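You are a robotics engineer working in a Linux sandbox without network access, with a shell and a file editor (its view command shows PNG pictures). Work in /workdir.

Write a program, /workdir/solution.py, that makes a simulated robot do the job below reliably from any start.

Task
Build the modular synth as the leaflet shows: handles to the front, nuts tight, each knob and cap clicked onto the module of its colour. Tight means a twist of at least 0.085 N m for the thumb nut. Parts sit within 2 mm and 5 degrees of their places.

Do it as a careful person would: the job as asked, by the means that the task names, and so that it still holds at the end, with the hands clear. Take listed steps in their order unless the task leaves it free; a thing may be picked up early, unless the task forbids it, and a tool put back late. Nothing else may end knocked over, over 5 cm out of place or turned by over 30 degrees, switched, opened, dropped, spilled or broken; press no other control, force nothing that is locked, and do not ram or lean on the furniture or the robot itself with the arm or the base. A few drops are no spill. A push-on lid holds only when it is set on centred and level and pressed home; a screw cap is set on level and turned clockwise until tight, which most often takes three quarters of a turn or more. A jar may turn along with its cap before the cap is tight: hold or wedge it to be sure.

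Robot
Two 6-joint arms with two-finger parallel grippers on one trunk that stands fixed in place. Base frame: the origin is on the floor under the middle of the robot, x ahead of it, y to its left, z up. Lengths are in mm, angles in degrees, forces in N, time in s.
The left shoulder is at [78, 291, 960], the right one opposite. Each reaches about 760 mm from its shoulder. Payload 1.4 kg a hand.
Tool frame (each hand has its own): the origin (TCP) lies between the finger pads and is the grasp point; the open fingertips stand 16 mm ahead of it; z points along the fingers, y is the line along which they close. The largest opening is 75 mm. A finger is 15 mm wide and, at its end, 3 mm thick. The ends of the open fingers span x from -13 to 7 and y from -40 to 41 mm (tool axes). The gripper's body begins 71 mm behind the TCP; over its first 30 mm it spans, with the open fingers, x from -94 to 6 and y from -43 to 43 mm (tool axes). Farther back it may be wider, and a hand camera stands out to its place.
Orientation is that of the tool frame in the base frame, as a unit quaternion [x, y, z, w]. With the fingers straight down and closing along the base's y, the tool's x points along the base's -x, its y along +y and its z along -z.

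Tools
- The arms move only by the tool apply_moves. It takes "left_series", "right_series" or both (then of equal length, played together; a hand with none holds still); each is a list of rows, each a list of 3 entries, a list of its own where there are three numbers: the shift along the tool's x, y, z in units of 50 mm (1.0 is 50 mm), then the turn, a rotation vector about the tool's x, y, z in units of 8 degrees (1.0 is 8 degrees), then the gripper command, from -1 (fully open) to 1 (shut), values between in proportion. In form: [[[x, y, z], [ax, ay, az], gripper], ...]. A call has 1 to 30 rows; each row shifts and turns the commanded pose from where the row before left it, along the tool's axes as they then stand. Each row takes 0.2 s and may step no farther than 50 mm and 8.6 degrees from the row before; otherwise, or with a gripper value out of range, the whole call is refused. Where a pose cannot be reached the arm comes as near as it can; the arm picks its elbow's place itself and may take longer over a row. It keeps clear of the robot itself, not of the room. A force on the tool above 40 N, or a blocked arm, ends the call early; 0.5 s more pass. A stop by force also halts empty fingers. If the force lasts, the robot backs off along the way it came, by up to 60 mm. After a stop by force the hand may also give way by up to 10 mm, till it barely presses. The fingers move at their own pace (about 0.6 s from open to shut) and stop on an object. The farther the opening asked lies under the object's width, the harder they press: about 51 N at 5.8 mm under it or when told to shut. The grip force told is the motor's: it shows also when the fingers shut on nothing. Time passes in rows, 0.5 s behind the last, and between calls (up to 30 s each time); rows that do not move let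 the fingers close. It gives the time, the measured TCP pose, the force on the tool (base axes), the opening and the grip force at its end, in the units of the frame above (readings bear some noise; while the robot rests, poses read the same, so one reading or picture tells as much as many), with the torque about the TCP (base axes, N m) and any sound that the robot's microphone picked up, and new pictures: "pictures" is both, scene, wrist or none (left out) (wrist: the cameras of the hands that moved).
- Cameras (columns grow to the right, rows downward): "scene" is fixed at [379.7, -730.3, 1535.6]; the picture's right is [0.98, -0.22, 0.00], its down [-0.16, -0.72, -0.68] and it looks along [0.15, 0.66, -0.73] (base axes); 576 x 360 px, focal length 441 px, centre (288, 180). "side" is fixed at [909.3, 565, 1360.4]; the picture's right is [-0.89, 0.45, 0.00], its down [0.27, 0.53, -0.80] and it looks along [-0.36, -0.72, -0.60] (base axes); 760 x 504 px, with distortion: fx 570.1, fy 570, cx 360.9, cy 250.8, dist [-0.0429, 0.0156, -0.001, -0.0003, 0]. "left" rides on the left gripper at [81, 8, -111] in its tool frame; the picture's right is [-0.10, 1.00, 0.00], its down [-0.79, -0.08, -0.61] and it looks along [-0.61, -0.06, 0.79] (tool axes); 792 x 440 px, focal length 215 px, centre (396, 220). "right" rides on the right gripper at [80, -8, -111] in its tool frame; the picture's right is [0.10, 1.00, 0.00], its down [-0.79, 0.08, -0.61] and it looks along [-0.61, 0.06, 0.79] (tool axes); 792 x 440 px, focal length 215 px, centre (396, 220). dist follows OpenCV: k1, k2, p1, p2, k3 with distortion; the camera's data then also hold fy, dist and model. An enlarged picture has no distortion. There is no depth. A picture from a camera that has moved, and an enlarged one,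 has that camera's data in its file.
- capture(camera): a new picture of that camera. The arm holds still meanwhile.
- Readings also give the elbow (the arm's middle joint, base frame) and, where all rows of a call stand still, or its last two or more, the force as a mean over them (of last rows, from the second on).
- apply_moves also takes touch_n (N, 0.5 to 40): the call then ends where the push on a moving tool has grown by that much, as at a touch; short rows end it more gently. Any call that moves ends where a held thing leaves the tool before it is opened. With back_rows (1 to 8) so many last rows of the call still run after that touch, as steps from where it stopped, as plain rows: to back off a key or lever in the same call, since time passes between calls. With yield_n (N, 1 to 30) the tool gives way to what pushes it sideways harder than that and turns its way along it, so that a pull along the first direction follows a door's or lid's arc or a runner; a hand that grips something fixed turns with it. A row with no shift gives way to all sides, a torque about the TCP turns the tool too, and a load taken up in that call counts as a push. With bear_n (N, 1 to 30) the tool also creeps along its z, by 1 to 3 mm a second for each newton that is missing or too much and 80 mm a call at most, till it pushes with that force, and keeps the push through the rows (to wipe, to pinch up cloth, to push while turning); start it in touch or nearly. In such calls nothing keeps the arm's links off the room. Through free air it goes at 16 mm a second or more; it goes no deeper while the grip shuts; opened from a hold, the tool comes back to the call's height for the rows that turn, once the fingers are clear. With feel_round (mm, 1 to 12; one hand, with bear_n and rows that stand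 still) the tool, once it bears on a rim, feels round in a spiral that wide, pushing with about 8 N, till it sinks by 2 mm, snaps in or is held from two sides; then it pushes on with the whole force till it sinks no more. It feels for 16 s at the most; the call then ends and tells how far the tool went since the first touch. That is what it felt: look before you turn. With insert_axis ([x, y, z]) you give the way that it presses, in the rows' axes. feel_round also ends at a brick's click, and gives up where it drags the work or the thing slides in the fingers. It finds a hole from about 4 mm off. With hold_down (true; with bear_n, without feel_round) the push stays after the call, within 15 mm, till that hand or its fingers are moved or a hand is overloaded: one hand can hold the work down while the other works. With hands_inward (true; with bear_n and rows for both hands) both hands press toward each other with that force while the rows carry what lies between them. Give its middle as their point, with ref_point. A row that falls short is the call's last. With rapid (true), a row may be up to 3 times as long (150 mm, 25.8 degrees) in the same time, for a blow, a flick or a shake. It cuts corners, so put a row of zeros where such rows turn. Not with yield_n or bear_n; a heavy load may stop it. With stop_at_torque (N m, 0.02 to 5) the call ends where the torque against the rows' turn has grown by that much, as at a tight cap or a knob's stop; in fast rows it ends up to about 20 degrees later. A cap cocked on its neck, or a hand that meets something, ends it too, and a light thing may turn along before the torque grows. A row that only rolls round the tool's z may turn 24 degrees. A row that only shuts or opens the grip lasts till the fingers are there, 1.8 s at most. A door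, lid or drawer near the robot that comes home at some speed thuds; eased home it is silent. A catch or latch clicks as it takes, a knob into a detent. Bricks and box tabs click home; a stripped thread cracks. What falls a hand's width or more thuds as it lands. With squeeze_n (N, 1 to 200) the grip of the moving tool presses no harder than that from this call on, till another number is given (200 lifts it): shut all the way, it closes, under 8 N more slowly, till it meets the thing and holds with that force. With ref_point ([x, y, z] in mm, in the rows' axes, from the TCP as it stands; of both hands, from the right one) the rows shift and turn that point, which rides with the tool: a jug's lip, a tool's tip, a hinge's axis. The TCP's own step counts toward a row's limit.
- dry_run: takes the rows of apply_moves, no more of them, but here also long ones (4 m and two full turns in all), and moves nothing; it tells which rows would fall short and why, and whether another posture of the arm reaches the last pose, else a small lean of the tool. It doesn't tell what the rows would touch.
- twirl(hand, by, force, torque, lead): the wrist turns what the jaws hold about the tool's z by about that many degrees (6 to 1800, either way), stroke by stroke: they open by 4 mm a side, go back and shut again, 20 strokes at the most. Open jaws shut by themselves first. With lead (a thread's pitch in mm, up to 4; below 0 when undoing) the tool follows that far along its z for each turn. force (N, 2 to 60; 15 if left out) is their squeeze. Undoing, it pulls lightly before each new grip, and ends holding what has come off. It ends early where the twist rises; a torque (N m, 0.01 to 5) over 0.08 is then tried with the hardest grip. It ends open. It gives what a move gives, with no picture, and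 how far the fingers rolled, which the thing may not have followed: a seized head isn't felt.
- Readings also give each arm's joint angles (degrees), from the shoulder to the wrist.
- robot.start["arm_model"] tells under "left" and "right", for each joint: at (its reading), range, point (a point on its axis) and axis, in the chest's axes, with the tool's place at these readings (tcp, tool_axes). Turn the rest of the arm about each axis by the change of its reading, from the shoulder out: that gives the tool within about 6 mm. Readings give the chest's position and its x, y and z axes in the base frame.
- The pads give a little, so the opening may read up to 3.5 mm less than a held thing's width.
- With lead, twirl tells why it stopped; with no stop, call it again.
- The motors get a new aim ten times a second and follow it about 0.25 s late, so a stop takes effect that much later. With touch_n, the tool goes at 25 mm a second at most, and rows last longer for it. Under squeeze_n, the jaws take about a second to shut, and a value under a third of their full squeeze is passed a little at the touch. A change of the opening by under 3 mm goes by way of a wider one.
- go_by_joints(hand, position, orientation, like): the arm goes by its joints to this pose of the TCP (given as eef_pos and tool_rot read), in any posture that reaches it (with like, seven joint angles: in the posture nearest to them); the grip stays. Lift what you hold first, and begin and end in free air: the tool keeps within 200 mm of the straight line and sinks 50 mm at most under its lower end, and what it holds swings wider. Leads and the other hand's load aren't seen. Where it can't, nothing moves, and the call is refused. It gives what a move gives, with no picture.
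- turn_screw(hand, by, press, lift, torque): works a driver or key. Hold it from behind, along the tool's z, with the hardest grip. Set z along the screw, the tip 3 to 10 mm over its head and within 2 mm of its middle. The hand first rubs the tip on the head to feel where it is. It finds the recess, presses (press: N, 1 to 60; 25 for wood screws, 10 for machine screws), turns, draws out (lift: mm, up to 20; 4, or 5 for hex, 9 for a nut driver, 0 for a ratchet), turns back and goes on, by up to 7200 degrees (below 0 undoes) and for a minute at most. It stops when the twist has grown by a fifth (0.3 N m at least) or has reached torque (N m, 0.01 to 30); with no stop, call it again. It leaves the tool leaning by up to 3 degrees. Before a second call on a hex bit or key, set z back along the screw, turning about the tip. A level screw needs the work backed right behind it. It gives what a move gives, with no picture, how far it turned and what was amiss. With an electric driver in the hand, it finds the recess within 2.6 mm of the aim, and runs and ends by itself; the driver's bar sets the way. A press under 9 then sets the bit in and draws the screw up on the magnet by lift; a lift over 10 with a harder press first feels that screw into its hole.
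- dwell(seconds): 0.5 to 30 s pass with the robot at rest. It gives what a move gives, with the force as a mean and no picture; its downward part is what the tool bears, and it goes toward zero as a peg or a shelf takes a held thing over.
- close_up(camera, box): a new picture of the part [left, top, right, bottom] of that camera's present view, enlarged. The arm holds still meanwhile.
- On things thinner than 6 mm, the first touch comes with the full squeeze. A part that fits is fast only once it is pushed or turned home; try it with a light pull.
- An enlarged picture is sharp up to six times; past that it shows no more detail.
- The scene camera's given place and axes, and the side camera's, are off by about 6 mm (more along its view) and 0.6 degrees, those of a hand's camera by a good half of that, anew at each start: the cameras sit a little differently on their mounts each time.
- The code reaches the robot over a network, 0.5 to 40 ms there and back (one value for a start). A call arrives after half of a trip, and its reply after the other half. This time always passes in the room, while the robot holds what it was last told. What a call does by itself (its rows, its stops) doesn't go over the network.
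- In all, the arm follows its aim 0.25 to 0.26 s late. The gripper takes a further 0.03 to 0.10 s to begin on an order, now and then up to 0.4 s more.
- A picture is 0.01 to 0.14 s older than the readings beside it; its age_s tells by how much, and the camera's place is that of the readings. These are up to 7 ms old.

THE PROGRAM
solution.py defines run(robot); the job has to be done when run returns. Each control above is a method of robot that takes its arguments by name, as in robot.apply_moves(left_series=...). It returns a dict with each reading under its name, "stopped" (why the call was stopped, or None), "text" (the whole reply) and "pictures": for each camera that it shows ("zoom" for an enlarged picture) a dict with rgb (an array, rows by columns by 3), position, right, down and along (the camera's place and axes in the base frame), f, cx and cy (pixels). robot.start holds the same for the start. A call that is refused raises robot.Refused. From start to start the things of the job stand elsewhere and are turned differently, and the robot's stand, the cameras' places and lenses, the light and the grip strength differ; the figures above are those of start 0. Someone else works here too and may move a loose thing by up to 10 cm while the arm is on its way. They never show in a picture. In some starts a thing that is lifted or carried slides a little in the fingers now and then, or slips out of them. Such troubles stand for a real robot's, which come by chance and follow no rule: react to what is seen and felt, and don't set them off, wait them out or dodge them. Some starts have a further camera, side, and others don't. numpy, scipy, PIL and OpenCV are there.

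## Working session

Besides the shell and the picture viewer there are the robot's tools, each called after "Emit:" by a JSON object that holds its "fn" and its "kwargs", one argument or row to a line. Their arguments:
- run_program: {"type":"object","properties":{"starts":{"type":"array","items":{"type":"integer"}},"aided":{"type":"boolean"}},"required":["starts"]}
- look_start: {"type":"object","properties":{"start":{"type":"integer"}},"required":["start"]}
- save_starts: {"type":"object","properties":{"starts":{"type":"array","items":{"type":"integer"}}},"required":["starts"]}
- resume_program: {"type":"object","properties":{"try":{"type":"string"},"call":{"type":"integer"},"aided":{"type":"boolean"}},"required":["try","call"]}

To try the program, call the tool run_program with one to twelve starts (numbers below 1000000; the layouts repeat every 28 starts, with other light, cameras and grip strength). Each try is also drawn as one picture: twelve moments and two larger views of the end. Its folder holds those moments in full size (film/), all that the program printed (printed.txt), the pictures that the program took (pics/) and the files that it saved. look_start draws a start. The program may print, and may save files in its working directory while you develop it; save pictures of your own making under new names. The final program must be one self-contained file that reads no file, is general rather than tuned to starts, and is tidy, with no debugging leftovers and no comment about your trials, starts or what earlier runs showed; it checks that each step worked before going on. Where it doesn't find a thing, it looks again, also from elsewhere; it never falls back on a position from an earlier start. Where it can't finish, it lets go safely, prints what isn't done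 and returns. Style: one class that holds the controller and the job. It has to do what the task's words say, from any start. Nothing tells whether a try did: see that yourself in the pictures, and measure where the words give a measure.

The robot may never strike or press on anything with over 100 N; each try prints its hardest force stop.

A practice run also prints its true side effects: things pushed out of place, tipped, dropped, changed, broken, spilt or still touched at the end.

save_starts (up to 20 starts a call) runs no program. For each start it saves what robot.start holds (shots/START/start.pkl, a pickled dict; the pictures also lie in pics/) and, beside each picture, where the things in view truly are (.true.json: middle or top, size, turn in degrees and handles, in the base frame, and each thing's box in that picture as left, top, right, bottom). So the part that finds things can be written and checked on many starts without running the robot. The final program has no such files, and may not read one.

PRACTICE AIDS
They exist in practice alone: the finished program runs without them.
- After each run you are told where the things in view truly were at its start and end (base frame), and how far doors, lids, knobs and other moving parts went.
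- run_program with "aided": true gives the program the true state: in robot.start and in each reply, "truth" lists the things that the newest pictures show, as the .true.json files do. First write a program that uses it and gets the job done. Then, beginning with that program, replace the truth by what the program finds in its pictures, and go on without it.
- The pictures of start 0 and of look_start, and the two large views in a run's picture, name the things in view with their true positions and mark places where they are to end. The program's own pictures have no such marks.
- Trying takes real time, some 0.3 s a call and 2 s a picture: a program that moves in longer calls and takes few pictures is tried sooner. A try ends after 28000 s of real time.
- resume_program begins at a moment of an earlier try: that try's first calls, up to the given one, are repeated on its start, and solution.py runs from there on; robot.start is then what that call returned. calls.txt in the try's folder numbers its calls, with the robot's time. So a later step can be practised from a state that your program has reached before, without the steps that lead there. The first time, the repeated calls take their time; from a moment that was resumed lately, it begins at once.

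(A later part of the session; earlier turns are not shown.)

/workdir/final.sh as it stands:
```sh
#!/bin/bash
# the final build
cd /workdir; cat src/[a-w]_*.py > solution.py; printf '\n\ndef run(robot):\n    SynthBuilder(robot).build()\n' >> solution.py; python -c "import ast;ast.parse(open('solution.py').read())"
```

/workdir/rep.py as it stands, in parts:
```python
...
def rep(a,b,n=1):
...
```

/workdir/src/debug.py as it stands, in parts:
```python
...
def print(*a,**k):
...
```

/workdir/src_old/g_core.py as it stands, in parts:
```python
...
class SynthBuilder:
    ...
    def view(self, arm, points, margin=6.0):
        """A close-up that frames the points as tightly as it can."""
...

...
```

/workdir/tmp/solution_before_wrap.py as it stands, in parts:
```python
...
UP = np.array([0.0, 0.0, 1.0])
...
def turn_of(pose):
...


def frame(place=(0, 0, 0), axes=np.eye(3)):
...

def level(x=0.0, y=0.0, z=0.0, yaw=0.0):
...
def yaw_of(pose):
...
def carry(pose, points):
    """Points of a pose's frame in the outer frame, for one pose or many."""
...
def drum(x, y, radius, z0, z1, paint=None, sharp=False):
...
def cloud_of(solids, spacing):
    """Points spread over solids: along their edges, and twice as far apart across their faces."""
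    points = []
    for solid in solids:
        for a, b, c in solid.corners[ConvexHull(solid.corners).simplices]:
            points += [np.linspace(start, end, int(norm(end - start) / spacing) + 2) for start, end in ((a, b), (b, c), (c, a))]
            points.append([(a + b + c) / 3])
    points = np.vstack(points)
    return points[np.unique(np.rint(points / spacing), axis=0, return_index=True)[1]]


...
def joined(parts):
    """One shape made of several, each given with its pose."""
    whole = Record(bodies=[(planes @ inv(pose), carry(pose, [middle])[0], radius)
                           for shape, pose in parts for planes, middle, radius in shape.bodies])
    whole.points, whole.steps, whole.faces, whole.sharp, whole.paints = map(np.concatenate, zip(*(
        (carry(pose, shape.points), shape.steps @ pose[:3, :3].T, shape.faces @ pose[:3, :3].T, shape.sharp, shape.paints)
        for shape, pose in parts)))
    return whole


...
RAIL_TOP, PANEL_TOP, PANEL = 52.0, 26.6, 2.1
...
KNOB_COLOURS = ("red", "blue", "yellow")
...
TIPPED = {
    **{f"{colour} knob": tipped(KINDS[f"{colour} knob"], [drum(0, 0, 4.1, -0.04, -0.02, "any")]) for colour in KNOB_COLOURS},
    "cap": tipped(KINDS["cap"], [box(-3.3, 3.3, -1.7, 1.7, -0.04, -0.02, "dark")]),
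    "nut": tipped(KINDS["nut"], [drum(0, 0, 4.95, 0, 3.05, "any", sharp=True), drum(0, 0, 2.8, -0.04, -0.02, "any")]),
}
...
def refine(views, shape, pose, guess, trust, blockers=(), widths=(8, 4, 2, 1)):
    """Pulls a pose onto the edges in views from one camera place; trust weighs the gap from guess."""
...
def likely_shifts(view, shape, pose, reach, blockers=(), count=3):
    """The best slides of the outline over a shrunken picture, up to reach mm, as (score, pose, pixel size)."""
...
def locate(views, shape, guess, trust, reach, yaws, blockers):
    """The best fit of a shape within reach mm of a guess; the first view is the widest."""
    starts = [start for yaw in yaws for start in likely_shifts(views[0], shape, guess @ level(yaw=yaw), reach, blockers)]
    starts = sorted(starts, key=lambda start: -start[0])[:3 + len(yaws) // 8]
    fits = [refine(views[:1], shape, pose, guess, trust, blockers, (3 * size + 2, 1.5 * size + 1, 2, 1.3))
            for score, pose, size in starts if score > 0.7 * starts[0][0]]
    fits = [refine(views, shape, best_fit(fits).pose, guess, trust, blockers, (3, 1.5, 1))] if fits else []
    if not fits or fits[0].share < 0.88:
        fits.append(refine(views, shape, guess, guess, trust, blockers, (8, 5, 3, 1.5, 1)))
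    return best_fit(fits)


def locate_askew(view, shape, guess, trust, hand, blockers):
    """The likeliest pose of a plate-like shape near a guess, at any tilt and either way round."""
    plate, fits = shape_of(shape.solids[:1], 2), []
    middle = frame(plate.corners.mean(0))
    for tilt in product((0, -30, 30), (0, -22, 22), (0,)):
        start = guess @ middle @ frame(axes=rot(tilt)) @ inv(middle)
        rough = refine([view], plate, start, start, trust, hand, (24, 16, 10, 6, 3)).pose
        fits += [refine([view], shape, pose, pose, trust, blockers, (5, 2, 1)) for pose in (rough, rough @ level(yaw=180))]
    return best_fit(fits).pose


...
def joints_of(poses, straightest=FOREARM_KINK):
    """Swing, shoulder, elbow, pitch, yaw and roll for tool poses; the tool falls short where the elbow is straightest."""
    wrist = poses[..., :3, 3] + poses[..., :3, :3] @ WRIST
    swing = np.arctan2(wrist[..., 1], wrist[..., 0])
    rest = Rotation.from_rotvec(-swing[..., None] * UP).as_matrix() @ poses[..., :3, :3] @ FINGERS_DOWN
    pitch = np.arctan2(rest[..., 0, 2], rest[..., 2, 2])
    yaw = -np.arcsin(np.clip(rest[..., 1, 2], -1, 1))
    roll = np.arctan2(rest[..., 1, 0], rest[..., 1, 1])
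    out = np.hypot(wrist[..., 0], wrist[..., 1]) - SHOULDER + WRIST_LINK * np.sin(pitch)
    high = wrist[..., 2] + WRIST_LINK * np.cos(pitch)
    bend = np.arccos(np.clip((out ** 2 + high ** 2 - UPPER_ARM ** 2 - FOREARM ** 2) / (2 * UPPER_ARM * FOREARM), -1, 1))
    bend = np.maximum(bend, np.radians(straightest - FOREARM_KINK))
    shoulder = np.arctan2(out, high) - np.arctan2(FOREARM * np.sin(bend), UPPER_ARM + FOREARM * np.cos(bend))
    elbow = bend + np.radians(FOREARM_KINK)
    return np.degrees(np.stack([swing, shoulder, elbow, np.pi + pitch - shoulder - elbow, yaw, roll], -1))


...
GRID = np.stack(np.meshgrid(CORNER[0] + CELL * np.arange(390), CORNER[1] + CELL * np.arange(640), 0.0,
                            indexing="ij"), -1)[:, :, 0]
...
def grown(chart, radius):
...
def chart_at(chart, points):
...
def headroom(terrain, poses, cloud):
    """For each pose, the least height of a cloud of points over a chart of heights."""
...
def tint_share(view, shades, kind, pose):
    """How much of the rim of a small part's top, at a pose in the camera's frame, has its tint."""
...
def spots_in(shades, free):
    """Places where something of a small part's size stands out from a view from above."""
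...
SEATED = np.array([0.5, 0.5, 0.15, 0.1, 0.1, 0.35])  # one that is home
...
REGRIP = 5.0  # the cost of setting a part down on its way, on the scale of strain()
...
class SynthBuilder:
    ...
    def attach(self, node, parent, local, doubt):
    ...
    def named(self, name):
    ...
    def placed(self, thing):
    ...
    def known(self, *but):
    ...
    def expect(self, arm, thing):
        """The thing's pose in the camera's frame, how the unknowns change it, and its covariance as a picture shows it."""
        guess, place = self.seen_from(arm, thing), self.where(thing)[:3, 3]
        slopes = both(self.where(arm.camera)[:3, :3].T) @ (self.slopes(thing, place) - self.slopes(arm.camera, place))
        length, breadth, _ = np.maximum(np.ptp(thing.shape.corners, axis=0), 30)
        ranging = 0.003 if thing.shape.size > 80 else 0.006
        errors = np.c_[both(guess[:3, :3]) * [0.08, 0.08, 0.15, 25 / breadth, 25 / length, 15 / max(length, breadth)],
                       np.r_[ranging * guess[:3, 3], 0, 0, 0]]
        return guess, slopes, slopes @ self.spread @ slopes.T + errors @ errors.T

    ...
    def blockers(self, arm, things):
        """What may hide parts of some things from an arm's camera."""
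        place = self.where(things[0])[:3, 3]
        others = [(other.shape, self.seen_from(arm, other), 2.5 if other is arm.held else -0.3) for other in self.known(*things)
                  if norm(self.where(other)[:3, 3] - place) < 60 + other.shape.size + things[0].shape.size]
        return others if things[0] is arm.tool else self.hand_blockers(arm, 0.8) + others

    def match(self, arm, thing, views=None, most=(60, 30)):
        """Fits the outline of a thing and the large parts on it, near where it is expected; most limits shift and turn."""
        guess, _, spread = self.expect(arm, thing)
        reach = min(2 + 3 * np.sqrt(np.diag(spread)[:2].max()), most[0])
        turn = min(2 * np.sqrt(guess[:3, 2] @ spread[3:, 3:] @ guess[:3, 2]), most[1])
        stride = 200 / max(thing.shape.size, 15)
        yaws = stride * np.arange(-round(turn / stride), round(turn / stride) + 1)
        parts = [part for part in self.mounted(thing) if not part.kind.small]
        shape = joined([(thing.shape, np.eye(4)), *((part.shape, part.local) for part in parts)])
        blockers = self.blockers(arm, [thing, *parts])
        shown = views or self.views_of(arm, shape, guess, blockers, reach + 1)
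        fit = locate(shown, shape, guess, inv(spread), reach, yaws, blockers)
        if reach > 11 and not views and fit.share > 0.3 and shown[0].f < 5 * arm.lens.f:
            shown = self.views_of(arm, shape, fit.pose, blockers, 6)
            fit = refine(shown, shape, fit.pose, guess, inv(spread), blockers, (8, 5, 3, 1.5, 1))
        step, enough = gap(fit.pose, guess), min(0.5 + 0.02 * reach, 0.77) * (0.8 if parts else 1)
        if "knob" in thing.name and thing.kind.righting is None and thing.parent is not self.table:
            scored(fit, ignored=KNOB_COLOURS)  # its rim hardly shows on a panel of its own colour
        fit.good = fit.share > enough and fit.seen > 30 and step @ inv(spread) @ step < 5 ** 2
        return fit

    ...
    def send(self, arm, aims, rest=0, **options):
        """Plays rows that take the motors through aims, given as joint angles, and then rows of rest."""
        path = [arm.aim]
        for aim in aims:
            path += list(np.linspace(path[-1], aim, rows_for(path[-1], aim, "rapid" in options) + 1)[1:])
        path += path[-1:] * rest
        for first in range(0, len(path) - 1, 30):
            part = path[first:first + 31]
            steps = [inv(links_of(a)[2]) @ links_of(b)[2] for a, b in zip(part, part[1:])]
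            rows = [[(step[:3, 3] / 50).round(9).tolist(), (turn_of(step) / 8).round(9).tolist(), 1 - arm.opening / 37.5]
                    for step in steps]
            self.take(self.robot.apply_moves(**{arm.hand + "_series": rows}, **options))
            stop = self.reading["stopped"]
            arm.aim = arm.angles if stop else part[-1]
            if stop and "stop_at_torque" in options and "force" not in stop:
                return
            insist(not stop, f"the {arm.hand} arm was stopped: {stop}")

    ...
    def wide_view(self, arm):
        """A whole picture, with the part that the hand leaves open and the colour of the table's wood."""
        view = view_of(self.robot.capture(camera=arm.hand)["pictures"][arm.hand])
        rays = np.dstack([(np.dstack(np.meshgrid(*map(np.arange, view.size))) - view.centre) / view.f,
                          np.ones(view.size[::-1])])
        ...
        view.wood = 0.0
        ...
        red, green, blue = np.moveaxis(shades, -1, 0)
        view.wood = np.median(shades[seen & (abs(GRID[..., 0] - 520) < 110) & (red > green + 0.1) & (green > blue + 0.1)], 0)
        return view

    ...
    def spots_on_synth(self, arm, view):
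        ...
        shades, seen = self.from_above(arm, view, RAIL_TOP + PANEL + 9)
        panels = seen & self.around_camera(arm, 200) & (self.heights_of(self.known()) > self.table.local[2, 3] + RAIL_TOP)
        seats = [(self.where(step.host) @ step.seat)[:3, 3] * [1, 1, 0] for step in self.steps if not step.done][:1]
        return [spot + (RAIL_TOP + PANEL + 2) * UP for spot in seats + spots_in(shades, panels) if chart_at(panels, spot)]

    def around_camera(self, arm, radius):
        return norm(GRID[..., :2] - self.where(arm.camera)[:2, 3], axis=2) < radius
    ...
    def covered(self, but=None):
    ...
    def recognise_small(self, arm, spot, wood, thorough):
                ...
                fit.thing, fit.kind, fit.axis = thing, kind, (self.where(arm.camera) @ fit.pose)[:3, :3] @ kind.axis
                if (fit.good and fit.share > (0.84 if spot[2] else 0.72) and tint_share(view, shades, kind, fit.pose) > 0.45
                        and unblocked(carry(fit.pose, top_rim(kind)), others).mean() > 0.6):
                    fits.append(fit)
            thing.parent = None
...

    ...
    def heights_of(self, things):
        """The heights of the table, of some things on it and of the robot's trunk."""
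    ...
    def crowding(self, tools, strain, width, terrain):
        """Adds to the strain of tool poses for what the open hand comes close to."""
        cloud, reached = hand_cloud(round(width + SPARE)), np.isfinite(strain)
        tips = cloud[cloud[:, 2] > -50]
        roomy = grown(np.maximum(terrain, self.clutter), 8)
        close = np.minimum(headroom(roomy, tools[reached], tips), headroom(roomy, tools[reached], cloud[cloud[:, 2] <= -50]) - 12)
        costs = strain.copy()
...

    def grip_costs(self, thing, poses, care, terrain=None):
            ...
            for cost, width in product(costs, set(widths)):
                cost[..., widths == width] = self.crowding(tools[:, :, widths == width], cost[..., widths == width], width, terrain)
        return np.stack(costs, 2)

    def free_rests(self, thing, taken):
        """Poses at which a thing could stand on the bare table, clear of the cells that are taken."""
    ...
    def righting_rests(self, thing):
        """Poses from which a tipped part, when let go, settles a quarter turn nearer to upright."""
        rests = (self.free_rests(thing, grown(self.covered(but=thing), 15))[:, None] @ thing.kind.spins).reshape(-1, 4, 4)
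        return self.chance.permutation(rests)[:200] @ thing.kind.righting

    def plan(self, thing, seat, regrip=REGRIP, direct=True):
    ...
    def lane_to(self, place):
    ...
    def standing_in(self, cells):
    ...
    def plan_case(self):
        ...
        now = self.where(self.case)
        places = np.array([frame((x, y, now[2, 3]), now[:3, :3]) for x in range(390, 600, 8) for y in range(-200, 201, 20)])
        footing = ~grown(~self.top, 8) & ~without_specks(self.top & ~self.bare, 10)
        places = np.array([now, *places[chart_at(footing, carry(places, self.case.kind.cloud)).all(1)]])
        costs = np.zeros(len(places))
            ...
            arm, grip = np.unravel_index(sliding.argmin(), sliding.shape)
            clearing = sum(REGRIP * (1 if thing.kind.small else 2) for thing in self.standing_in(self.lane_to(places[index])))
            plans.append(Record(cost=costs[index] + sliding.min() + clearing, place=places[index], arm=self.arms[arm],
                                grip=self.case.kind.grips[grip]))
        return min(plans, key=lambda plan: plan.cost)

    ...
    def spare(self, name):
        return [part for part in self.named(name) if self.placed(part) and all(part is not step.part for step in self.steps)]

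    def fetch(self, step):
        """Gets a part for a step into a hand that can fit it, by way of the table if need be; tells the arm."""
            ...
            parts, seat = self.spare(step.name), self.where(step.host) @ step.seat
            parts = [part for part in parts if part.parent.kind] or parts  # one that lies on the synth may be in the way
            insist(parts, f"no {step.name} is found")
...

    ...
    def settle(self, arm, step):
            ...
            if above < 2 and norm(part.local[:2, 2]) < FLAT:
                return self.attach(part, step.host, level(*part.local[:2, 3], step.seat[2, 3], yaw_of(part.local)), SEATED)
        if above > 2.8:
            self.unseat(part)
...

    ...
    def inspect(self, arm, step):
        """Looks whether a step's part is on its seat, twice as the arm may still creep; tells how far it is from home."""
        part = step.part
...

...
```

```bash
cd /workdir && cat rep.py 2>/dev/null || cat tmp/rep.py; cat > tmp/e66.py <<'EOF'
from rep import *
rep('''            points += [np.linspace(start, end, int(norm(end - start) / spacing) + 2) for start, end in ((a, b), (b, c), (c, a))]
''','''            points += [np.linspace(start, end, int(norm(end - start) / spacing) + 2)
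                       for start, end in ((a, b), (b, c), (c, a))]
''')
rep('''        (carry(pose, shape.points), shape.steps @ pose[:3, :3].T, shape.faces @ pose[:3, :3].T, shape.sharp, shape.paints)
        for shape, pose in parts)))
''','''        (carry(pose, shape.points), shape.steps @ pose[:3, :3].T, shape.faces @ pose[:3, :3].T,
         shape.sharp, shape.paints) for shape, pose in parts)))
''')
rep('''[drum(0, 0, 4.1, -0.04, -0.02, "any")]) for colour in KNOB_COLOURS},
''','''[drum(0, 0, 4.1, -0.04, -0.02, "any")])
       for colour in KNOB_COLOURS},
''')
rep('''    starts = [start for yaw in yaws for start in likely_shifts(views[0], shape, guess @ level(yaw=yaw), reach, blockers)]
''','''    starts = [start for yaw in yaws
              for start in likely_shifts(views[0], shape, guess @ level(yaw=yaw), reach, blockers)]
''')
rep('''        fits += [refine([view], shape, pose, pose, trust, blockers, (5, 2, 1)) for pose in (rough, rough @ level(yaw=180))]
''','''        fits += [refine([view], shape, pose, pose, trust, blockers, (5, 2, 1))
                 for pose in (rough, rough @ level(yaw=180))]
''')
rep('''"""Swing, shoulder, elbow, pitch, yaw and roll for tool poses; the tool falls short where the elbow is straightest."""''',
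    '''"""Swing, shoulder, elbow, pitch, yaw and roll for tool poses; at the straightest elbow the tool falls short."""''')
rep('''"""The thing's pose in the camera's frame, how the unknowns change it, and its covariance as a picture shows it."""''',
    '''"""The thing's pose in the camera's frame, how the unknowns change it, and its covariance in a picture."""''')
rep('''2.5 if other is arm.held else -0.3) for other in self.known(*things)
''','''2.5 if other is arm.held else -0.3)
                  for other in self.known(*things)
''')
rep('''"""Fits the outline of a thing and the large parts on it, near where it is expected; most limits shift and turn."""''',
    '''"""Fits the outline of a thing and its large parts near where it is expected; most limits shift and turn."""''')
rep('''(turn_of(step) / 8).round(9).tolist(), 1 - arm.opening / 37.5]
                    for step in steps]
''','''(turn_of(step) / 8).round(9).tolist(),
                     1 - arm.opening / 37.5] for step in steps]
''')
rep('''        view.wood = np.median(shades[seen & (abs(GRID[..., 0] - 520) < 110) & (red > green + 0.1) & (green > blue + 0.1)], 0)
''','''        brown = (red > green + 0.1) & (green > blue + 0.1)
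        view.wood = np.median(shades[seen & brown & (abs(GRID[..., 0] - 520) < 110)], 0)
''')
rep('''        panels = seen & self.around_camera(arm, 200) & (self.heights_of(self.known()) > self.table.local[2, 3] + RAIL_TOP)
''','''        high = self.heights_of(self.known()) > self.table.local[2, 3] + RAIL_TOP
        panels = seen & high & self.around_camera(arm, 200)
''')
rep('''        return [spot + (RAIL_TOP + PANEL + 2) * UP for spot in seats + spots_in(shades, panels) if chart_at(panels, spot)]
''','''        return [spot + (RAIL_TOP + PANEL + 2) * UP
                for spot in seats + spots_in(shades, panels) if chart_at(panels, spot)]
''')
rep('''                if (fit.good and fit.share > (0.84 if spot[2] else 0.72) and tint_share(view, shades, kind, fit.pose) > 0.45
''','''                if (fit.good and fit.share > (0.84 if spot[2] else 0.72)
                        and tint_share(view, shades, kind, fit.pose) > 0.45
''')
rep('''        tips = cloud[cloud[:, 2] > -50]
''','''        tips, body = cloud[cloud[:, 2] > -50], cloud[cloud[:, 2] <= -50]
''')
rep('''headroom(roomy, tools[reached], cloud[cloud[:, 2] <= -50]) - 12)''','''headroom(roomy, tools[reached], body) - 12)''')
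rep('''                cost[..., widths == width] = self.crowding(tools[:, :, widths == width], cost[..., widths == width], width, terrain)
''','''                alike = widths == width
                cost[..., alike] = self.crowding(tools[:, :, alike], cost[..., alike], width, terrain)
''')
rep('''        rests = (self.free_rests(thing, grown(self.covered(but=thing), 15))[:, None] @ thing.kind.spins).reshape(-1, 4, 4)
        return self.chance.permutation(rests)[:200] @ thing.kind.righting
''','''        rests = self.free_rests(thing, grown(self.covered(but=thing), 15))[:, None] @ thing.kind.spins
        return self.chance.permutation(rests.reshape(-1, 4, 4))[:200] @ thing.kind.righting
''')
rep('''        places = np.array([frame((x, y, now[2, 3]), now[:3, :3]) for x in range(390, 600, 8) for y in range(-200, 201, 20)])
''','''        places = np.array([frame((x, y, now[2, 3]), now[:3, :3])
                           for x in range(390, 600, 8) for y in range(-200, 201, 20)])
''')
rep('''            clearing = sum(REGRIP * (1 if thing.kind.small else 2) for thing in self.standing_in(self.lane_to(places[index])))
''','''            clearing = sum(REGRIP * (1 if thing.kind.small else 2)
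                           for thing in self.standing_in(self.lane_to(places[index])))
''')
rep('''        return [part for part in self.named(name) if self.placed(part) and all(part is not step.part for step in self.steps)]
''','''        return [part for part in self.named(name)
                if self.placed(part) and all(part is not step.part for step in self.steps)]
''')
rep('''# one that lies on the synth may be in the way''','''# one lying on the synth may be in the way''')
rep('''                return self.attach(part, step.host, level(*part.local[:2, 3], step.seat[2, 3], yaw_of(part.local)), SEATED)
''','''                home = level(*part.local[:2, 3], step.seat[2, 3], yaw_of(part.local))
                return self.attach(part, step.host, home, SEATED)
''')
rep('''"""Looks whether a step's part is on its seat, twice as the arm may still creep; tells how far it is from home."""''',
    '''"""Looks whether a step's part is on its seat, twice as the arm may still creep; tells how high it sits."""''')
EOF
PYTHONPATH=.:tmp python tmp/e66.py && ./final.sh && awk 'length>120' solution.py; diff tmp/solution_before_wrap.py solution.py; python -m pyflakes solution.py 2>&1 | head; python -c "import solution; print('ok')"
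```

```text
import glob
def rep(a,b,n=1):
    hit=[f for f in glob.glob('/workdir/src/*.py') if a in open(f).read()]
    assert len(hit)==1,(hit,a)
    s=open(hit[0]).read();assert s.count(a)==n,(s.count(a),a)
    open(hit[0],'w').write(s.replace(a,b))
def method(name,new):
    import re
    for f in glob.glob('/workdir/src/[a-w]_*.py'):
        s=open(f).read();m=re.search(r'^( *)def '+name+r'\(.*\n(?:\1 .*\n|\n(?=\1 ))*',s,re.M)
        if m: open(f,'w').write(s[:m.start()]+(new.strip('\n')+'\n' if new else '')+s[m.end()+(not new):]);return
    assert 0,name
128c128,129
<             points += [np.linspace(start, end, int(norm(end - start) / spacing) + 2) for start, end in ((a, b), (b, c), (c, a))]
---
>             points += [np.linspace(start, end, int(norm(end - start) / spacing) + 2)
>                        for start, end in ((a, b), (b, c), (c, a))]
173,174c174,175
<         (carry(pose, shape.points), shape.steps @ pose[:3, :3].T, shape.faces @ pose[:3, :3].T, shape.sharp, shape.paints)
<         for shape, pose in parts)))
---
>         (carry(pose, shape.points), shape.steps @ pose[:3, :3].T, shape.faces @ pose[:3, :3].T,
>          shape.sharp, shape.paints) for shape, pose in parts)))
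313c314,315
<     **{f"{colour} knob": tipped(KINDS[f"{colour} knob"], [drum(0, 0, 4.1, -0.04, -0.02, "any")]) for colour in KNOB_COLOURS},
---
>     **{f"{colour} knob": tipped(KINDS[f"{colour} knob"], [drum(0, 0, 4.1, -0.04, -0.02, "any")])
>        for colour in KNOB_COLOURS},
492c494,495
<     starts = [start for yaw in yaws for start in likely_shifts(views[0], shape, guess @ level(yaw=yaw), reach, blockers)]
---
>     starts = [start for yaw in yaws
>               for start in likely_shifts(views[0], shape, guess @ level(yaw=yaw), reach, blockers)]
509c512,513
<         fits += [refine([view], shape, pose, pose, trust, blockers, (5, 2, 1)) for pose in (rough, rough @ level(yaw=180))]
---
>         fits += [refine([view], shape, pose, pose, trust, blockers, (5, 2, 1))
>                  for pose in (rough, rough @ level(yaw=180))]
555c559
<     """Swing, shoulder, elbow, pitch, yaw and roll for tool poses; the tool falls short where the elbow is straightest."""
---
>     """Swing, shoulder, elbow, pitch, yaw and roll for tool poses; at the straightest elbow the tool falls short."""
843c847
<         """The thing's pose in the camera's frame, how the unknowns change it, and its covariance as a picture shows it."""
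---
>         """The thing's pose in the camera's frame, how the unknowns change it, and its covariance in a picture."""
893c897,898
<         others = [(other.shape, self.seen_from(arm, other), 2.5 if other is arm.held else -0.3) for other in self.known(*things)
---
>         others = [(other.shape, self.seen_from(arm, other), 2.5 if other is arm.held else -0.3)
>                   for other in self.known(*things)
898c903
<         """Fits the outline of a thing and the large parts on it, near where it is expected; most limits shift and turn."""
---
>         """Fits the outline of a thing and its large parts near where it is expected; most limits shift and turn."""
1020,1021c1025,1026
<             rows = [[(step[:3, 3] / 50).round(9).tolist(), (turn_of(step) / 8).round(9).tolist(), 1 - arm.opening / 37.5]
<                     for step in steps]
---
>             rows = [[(step[:3, 3] / 50).round(9).tolist(), (turn_of(step) / 8).round(9).tolist(),
>                      1 - arm.opening / 37.5] for step in steps]
1132c1137,1138
<         view.wood = np.median(shades[seen & (abs(GRID[..., 0] - 520) < 110) & (red > green + 0.1) & (green > blue + 0.1)], 0)
---
>         brown = (red > green + 0.1) & (green > blue + 0.1)
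>         view.wood = np.median(shades[seen & brown & (abs(GRID[..., 0] - 520) < 110)], 0)
1144c1150,1151
<         panels = seen & self.around_camera(arm, 200) & (self.heights_of(self.known()) > self.table.local[2, 3] + RAIL_TOP)
---
>         high = self.heights_of(self.known()) > self.table.local[2, 3] + RAIL_TOP
>         panels = seen & high & self.around_camera(arm, 200)
1146c1153,1154
<         return [spot + (RAIL_TOP + PANEL + 2) * UP for spot in seats + spots_in(shades, panels) if chart_at(panels, spot)]
---
>         return [spot + (RAIL_TOP + PANEL + 2) * UP
>                 for spot in seats + spots_in(shades, panels) if chart_at(panels, spot)]
1244c1252,1253
<                 if (fit.good and fit.share > (0.84 if spot[2] else 0.72) and tint_share(view, shades, kind, fit.pose) > 0.45
---
>                 if (fit.good and fit.share > (0.84 if spot[2] else 0.72)
>                         and tint_share(view, shades, kind, fit.pose) > 0.45
1295c1304
<         tips = cloud[cloud[:, 2] > -50]
---
>         tips, body = cloud[cloud[:, 2] > -50], cloud[cloud[:, 2] <= -50]
1297c1306
<         close = np.minimum(headroom(roomy, tools[reached], tips), headroom(roomy, tools[reached], cloud[cloud[:, 2] <= -50]) - 12)
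---
>         close = np.minimum(headroom(roomy, tools[reached], tips), headroom(roomy, tools[reached], body) - 12)
1309c1318,1319
<                 cost[..., widths == width] = self.crowding(tools[:, :, widths == width], cost[..., widths == width], width, terrain)
---
>                 alike = widths == width
>                 cost[..., alike] = self.crowding(tools[:, :, alike], cost[..., alike], width, terrain)
1325,1326c1335,1336
<         rests = (self.free_rests(thing, grown(self.covered(but=thing), 15))[:, None] @ thing.kind.spins).reshape(-1, 4, 4)
<         return self.chance.permutation(rests)[:200] @ thing.kind.righting
---
>         rests = self.free_rests(thing, grown(self.covered(but=thing), 15))[:, None] @ thing.kind.spins
>         return self.chance.permutation(rests.reshape(-1, 4, 4))[:200] @ thing.kind.righting
1378c1388,1389
<         places = np.array([frame((x, y, now[2, 3]), now[:3, :3]) for x in range(390, 600, 8) for y in range(-200, 201, 20)])
---
>         places = np.array([frame((x, y, now[2, 3]), now[:3, :3])
>                            for x in range(390, 600, 8) for y in range(-200, 201, 20)])
1390c1401,1402
<             clearing = sum(REGRIP * (1 if thing.kind.small else 2) for thing in self.standing_in(self.lane_to(places[index])))
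---
>             clearing = sum(REGRIP * (1 if thing.kind.small else 2)
>                            for thing in self.standing_in(self.lane_to(places[index])))
1504c1516,1517
<         return [part for part in self.named(name) if self.placed(part) and all(part is not step.part for step in self.steps)]
---
>         return [part for part in self.named(name)
>                 if self.placed(part) and all(part is not step.part for step in self.steps)]
1510c1523
<             parts = [part for part in parts if part.parent.kind] or parts  # one that lies on the synth may be in the way
---
>             parts = [part for part in parts if part.parent.kind] or parts  # one lying on the synth may be in the way
1719c1732,1733
<                 return self.attach(part, step.host, level(*part.local[:2, 3], step.seat[2, 3], yaw_of(part.local)), SEATED)
---
>                 home = level(*part.local[:2, 3], step.seat[2, 3], yaw_of(part.local))
>                 return self.attach(part, step.host, home, SEATED)
1733c1747
<         """Looks whether a step's part is on its seat, twice as the arm may still creep; tells how far it is from home."""
---
>         """Looks whether a step's part is on its seat, twice as the arm may still creep; tells how high it sits."""
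python3.13: No module named pyflakes
ok
```

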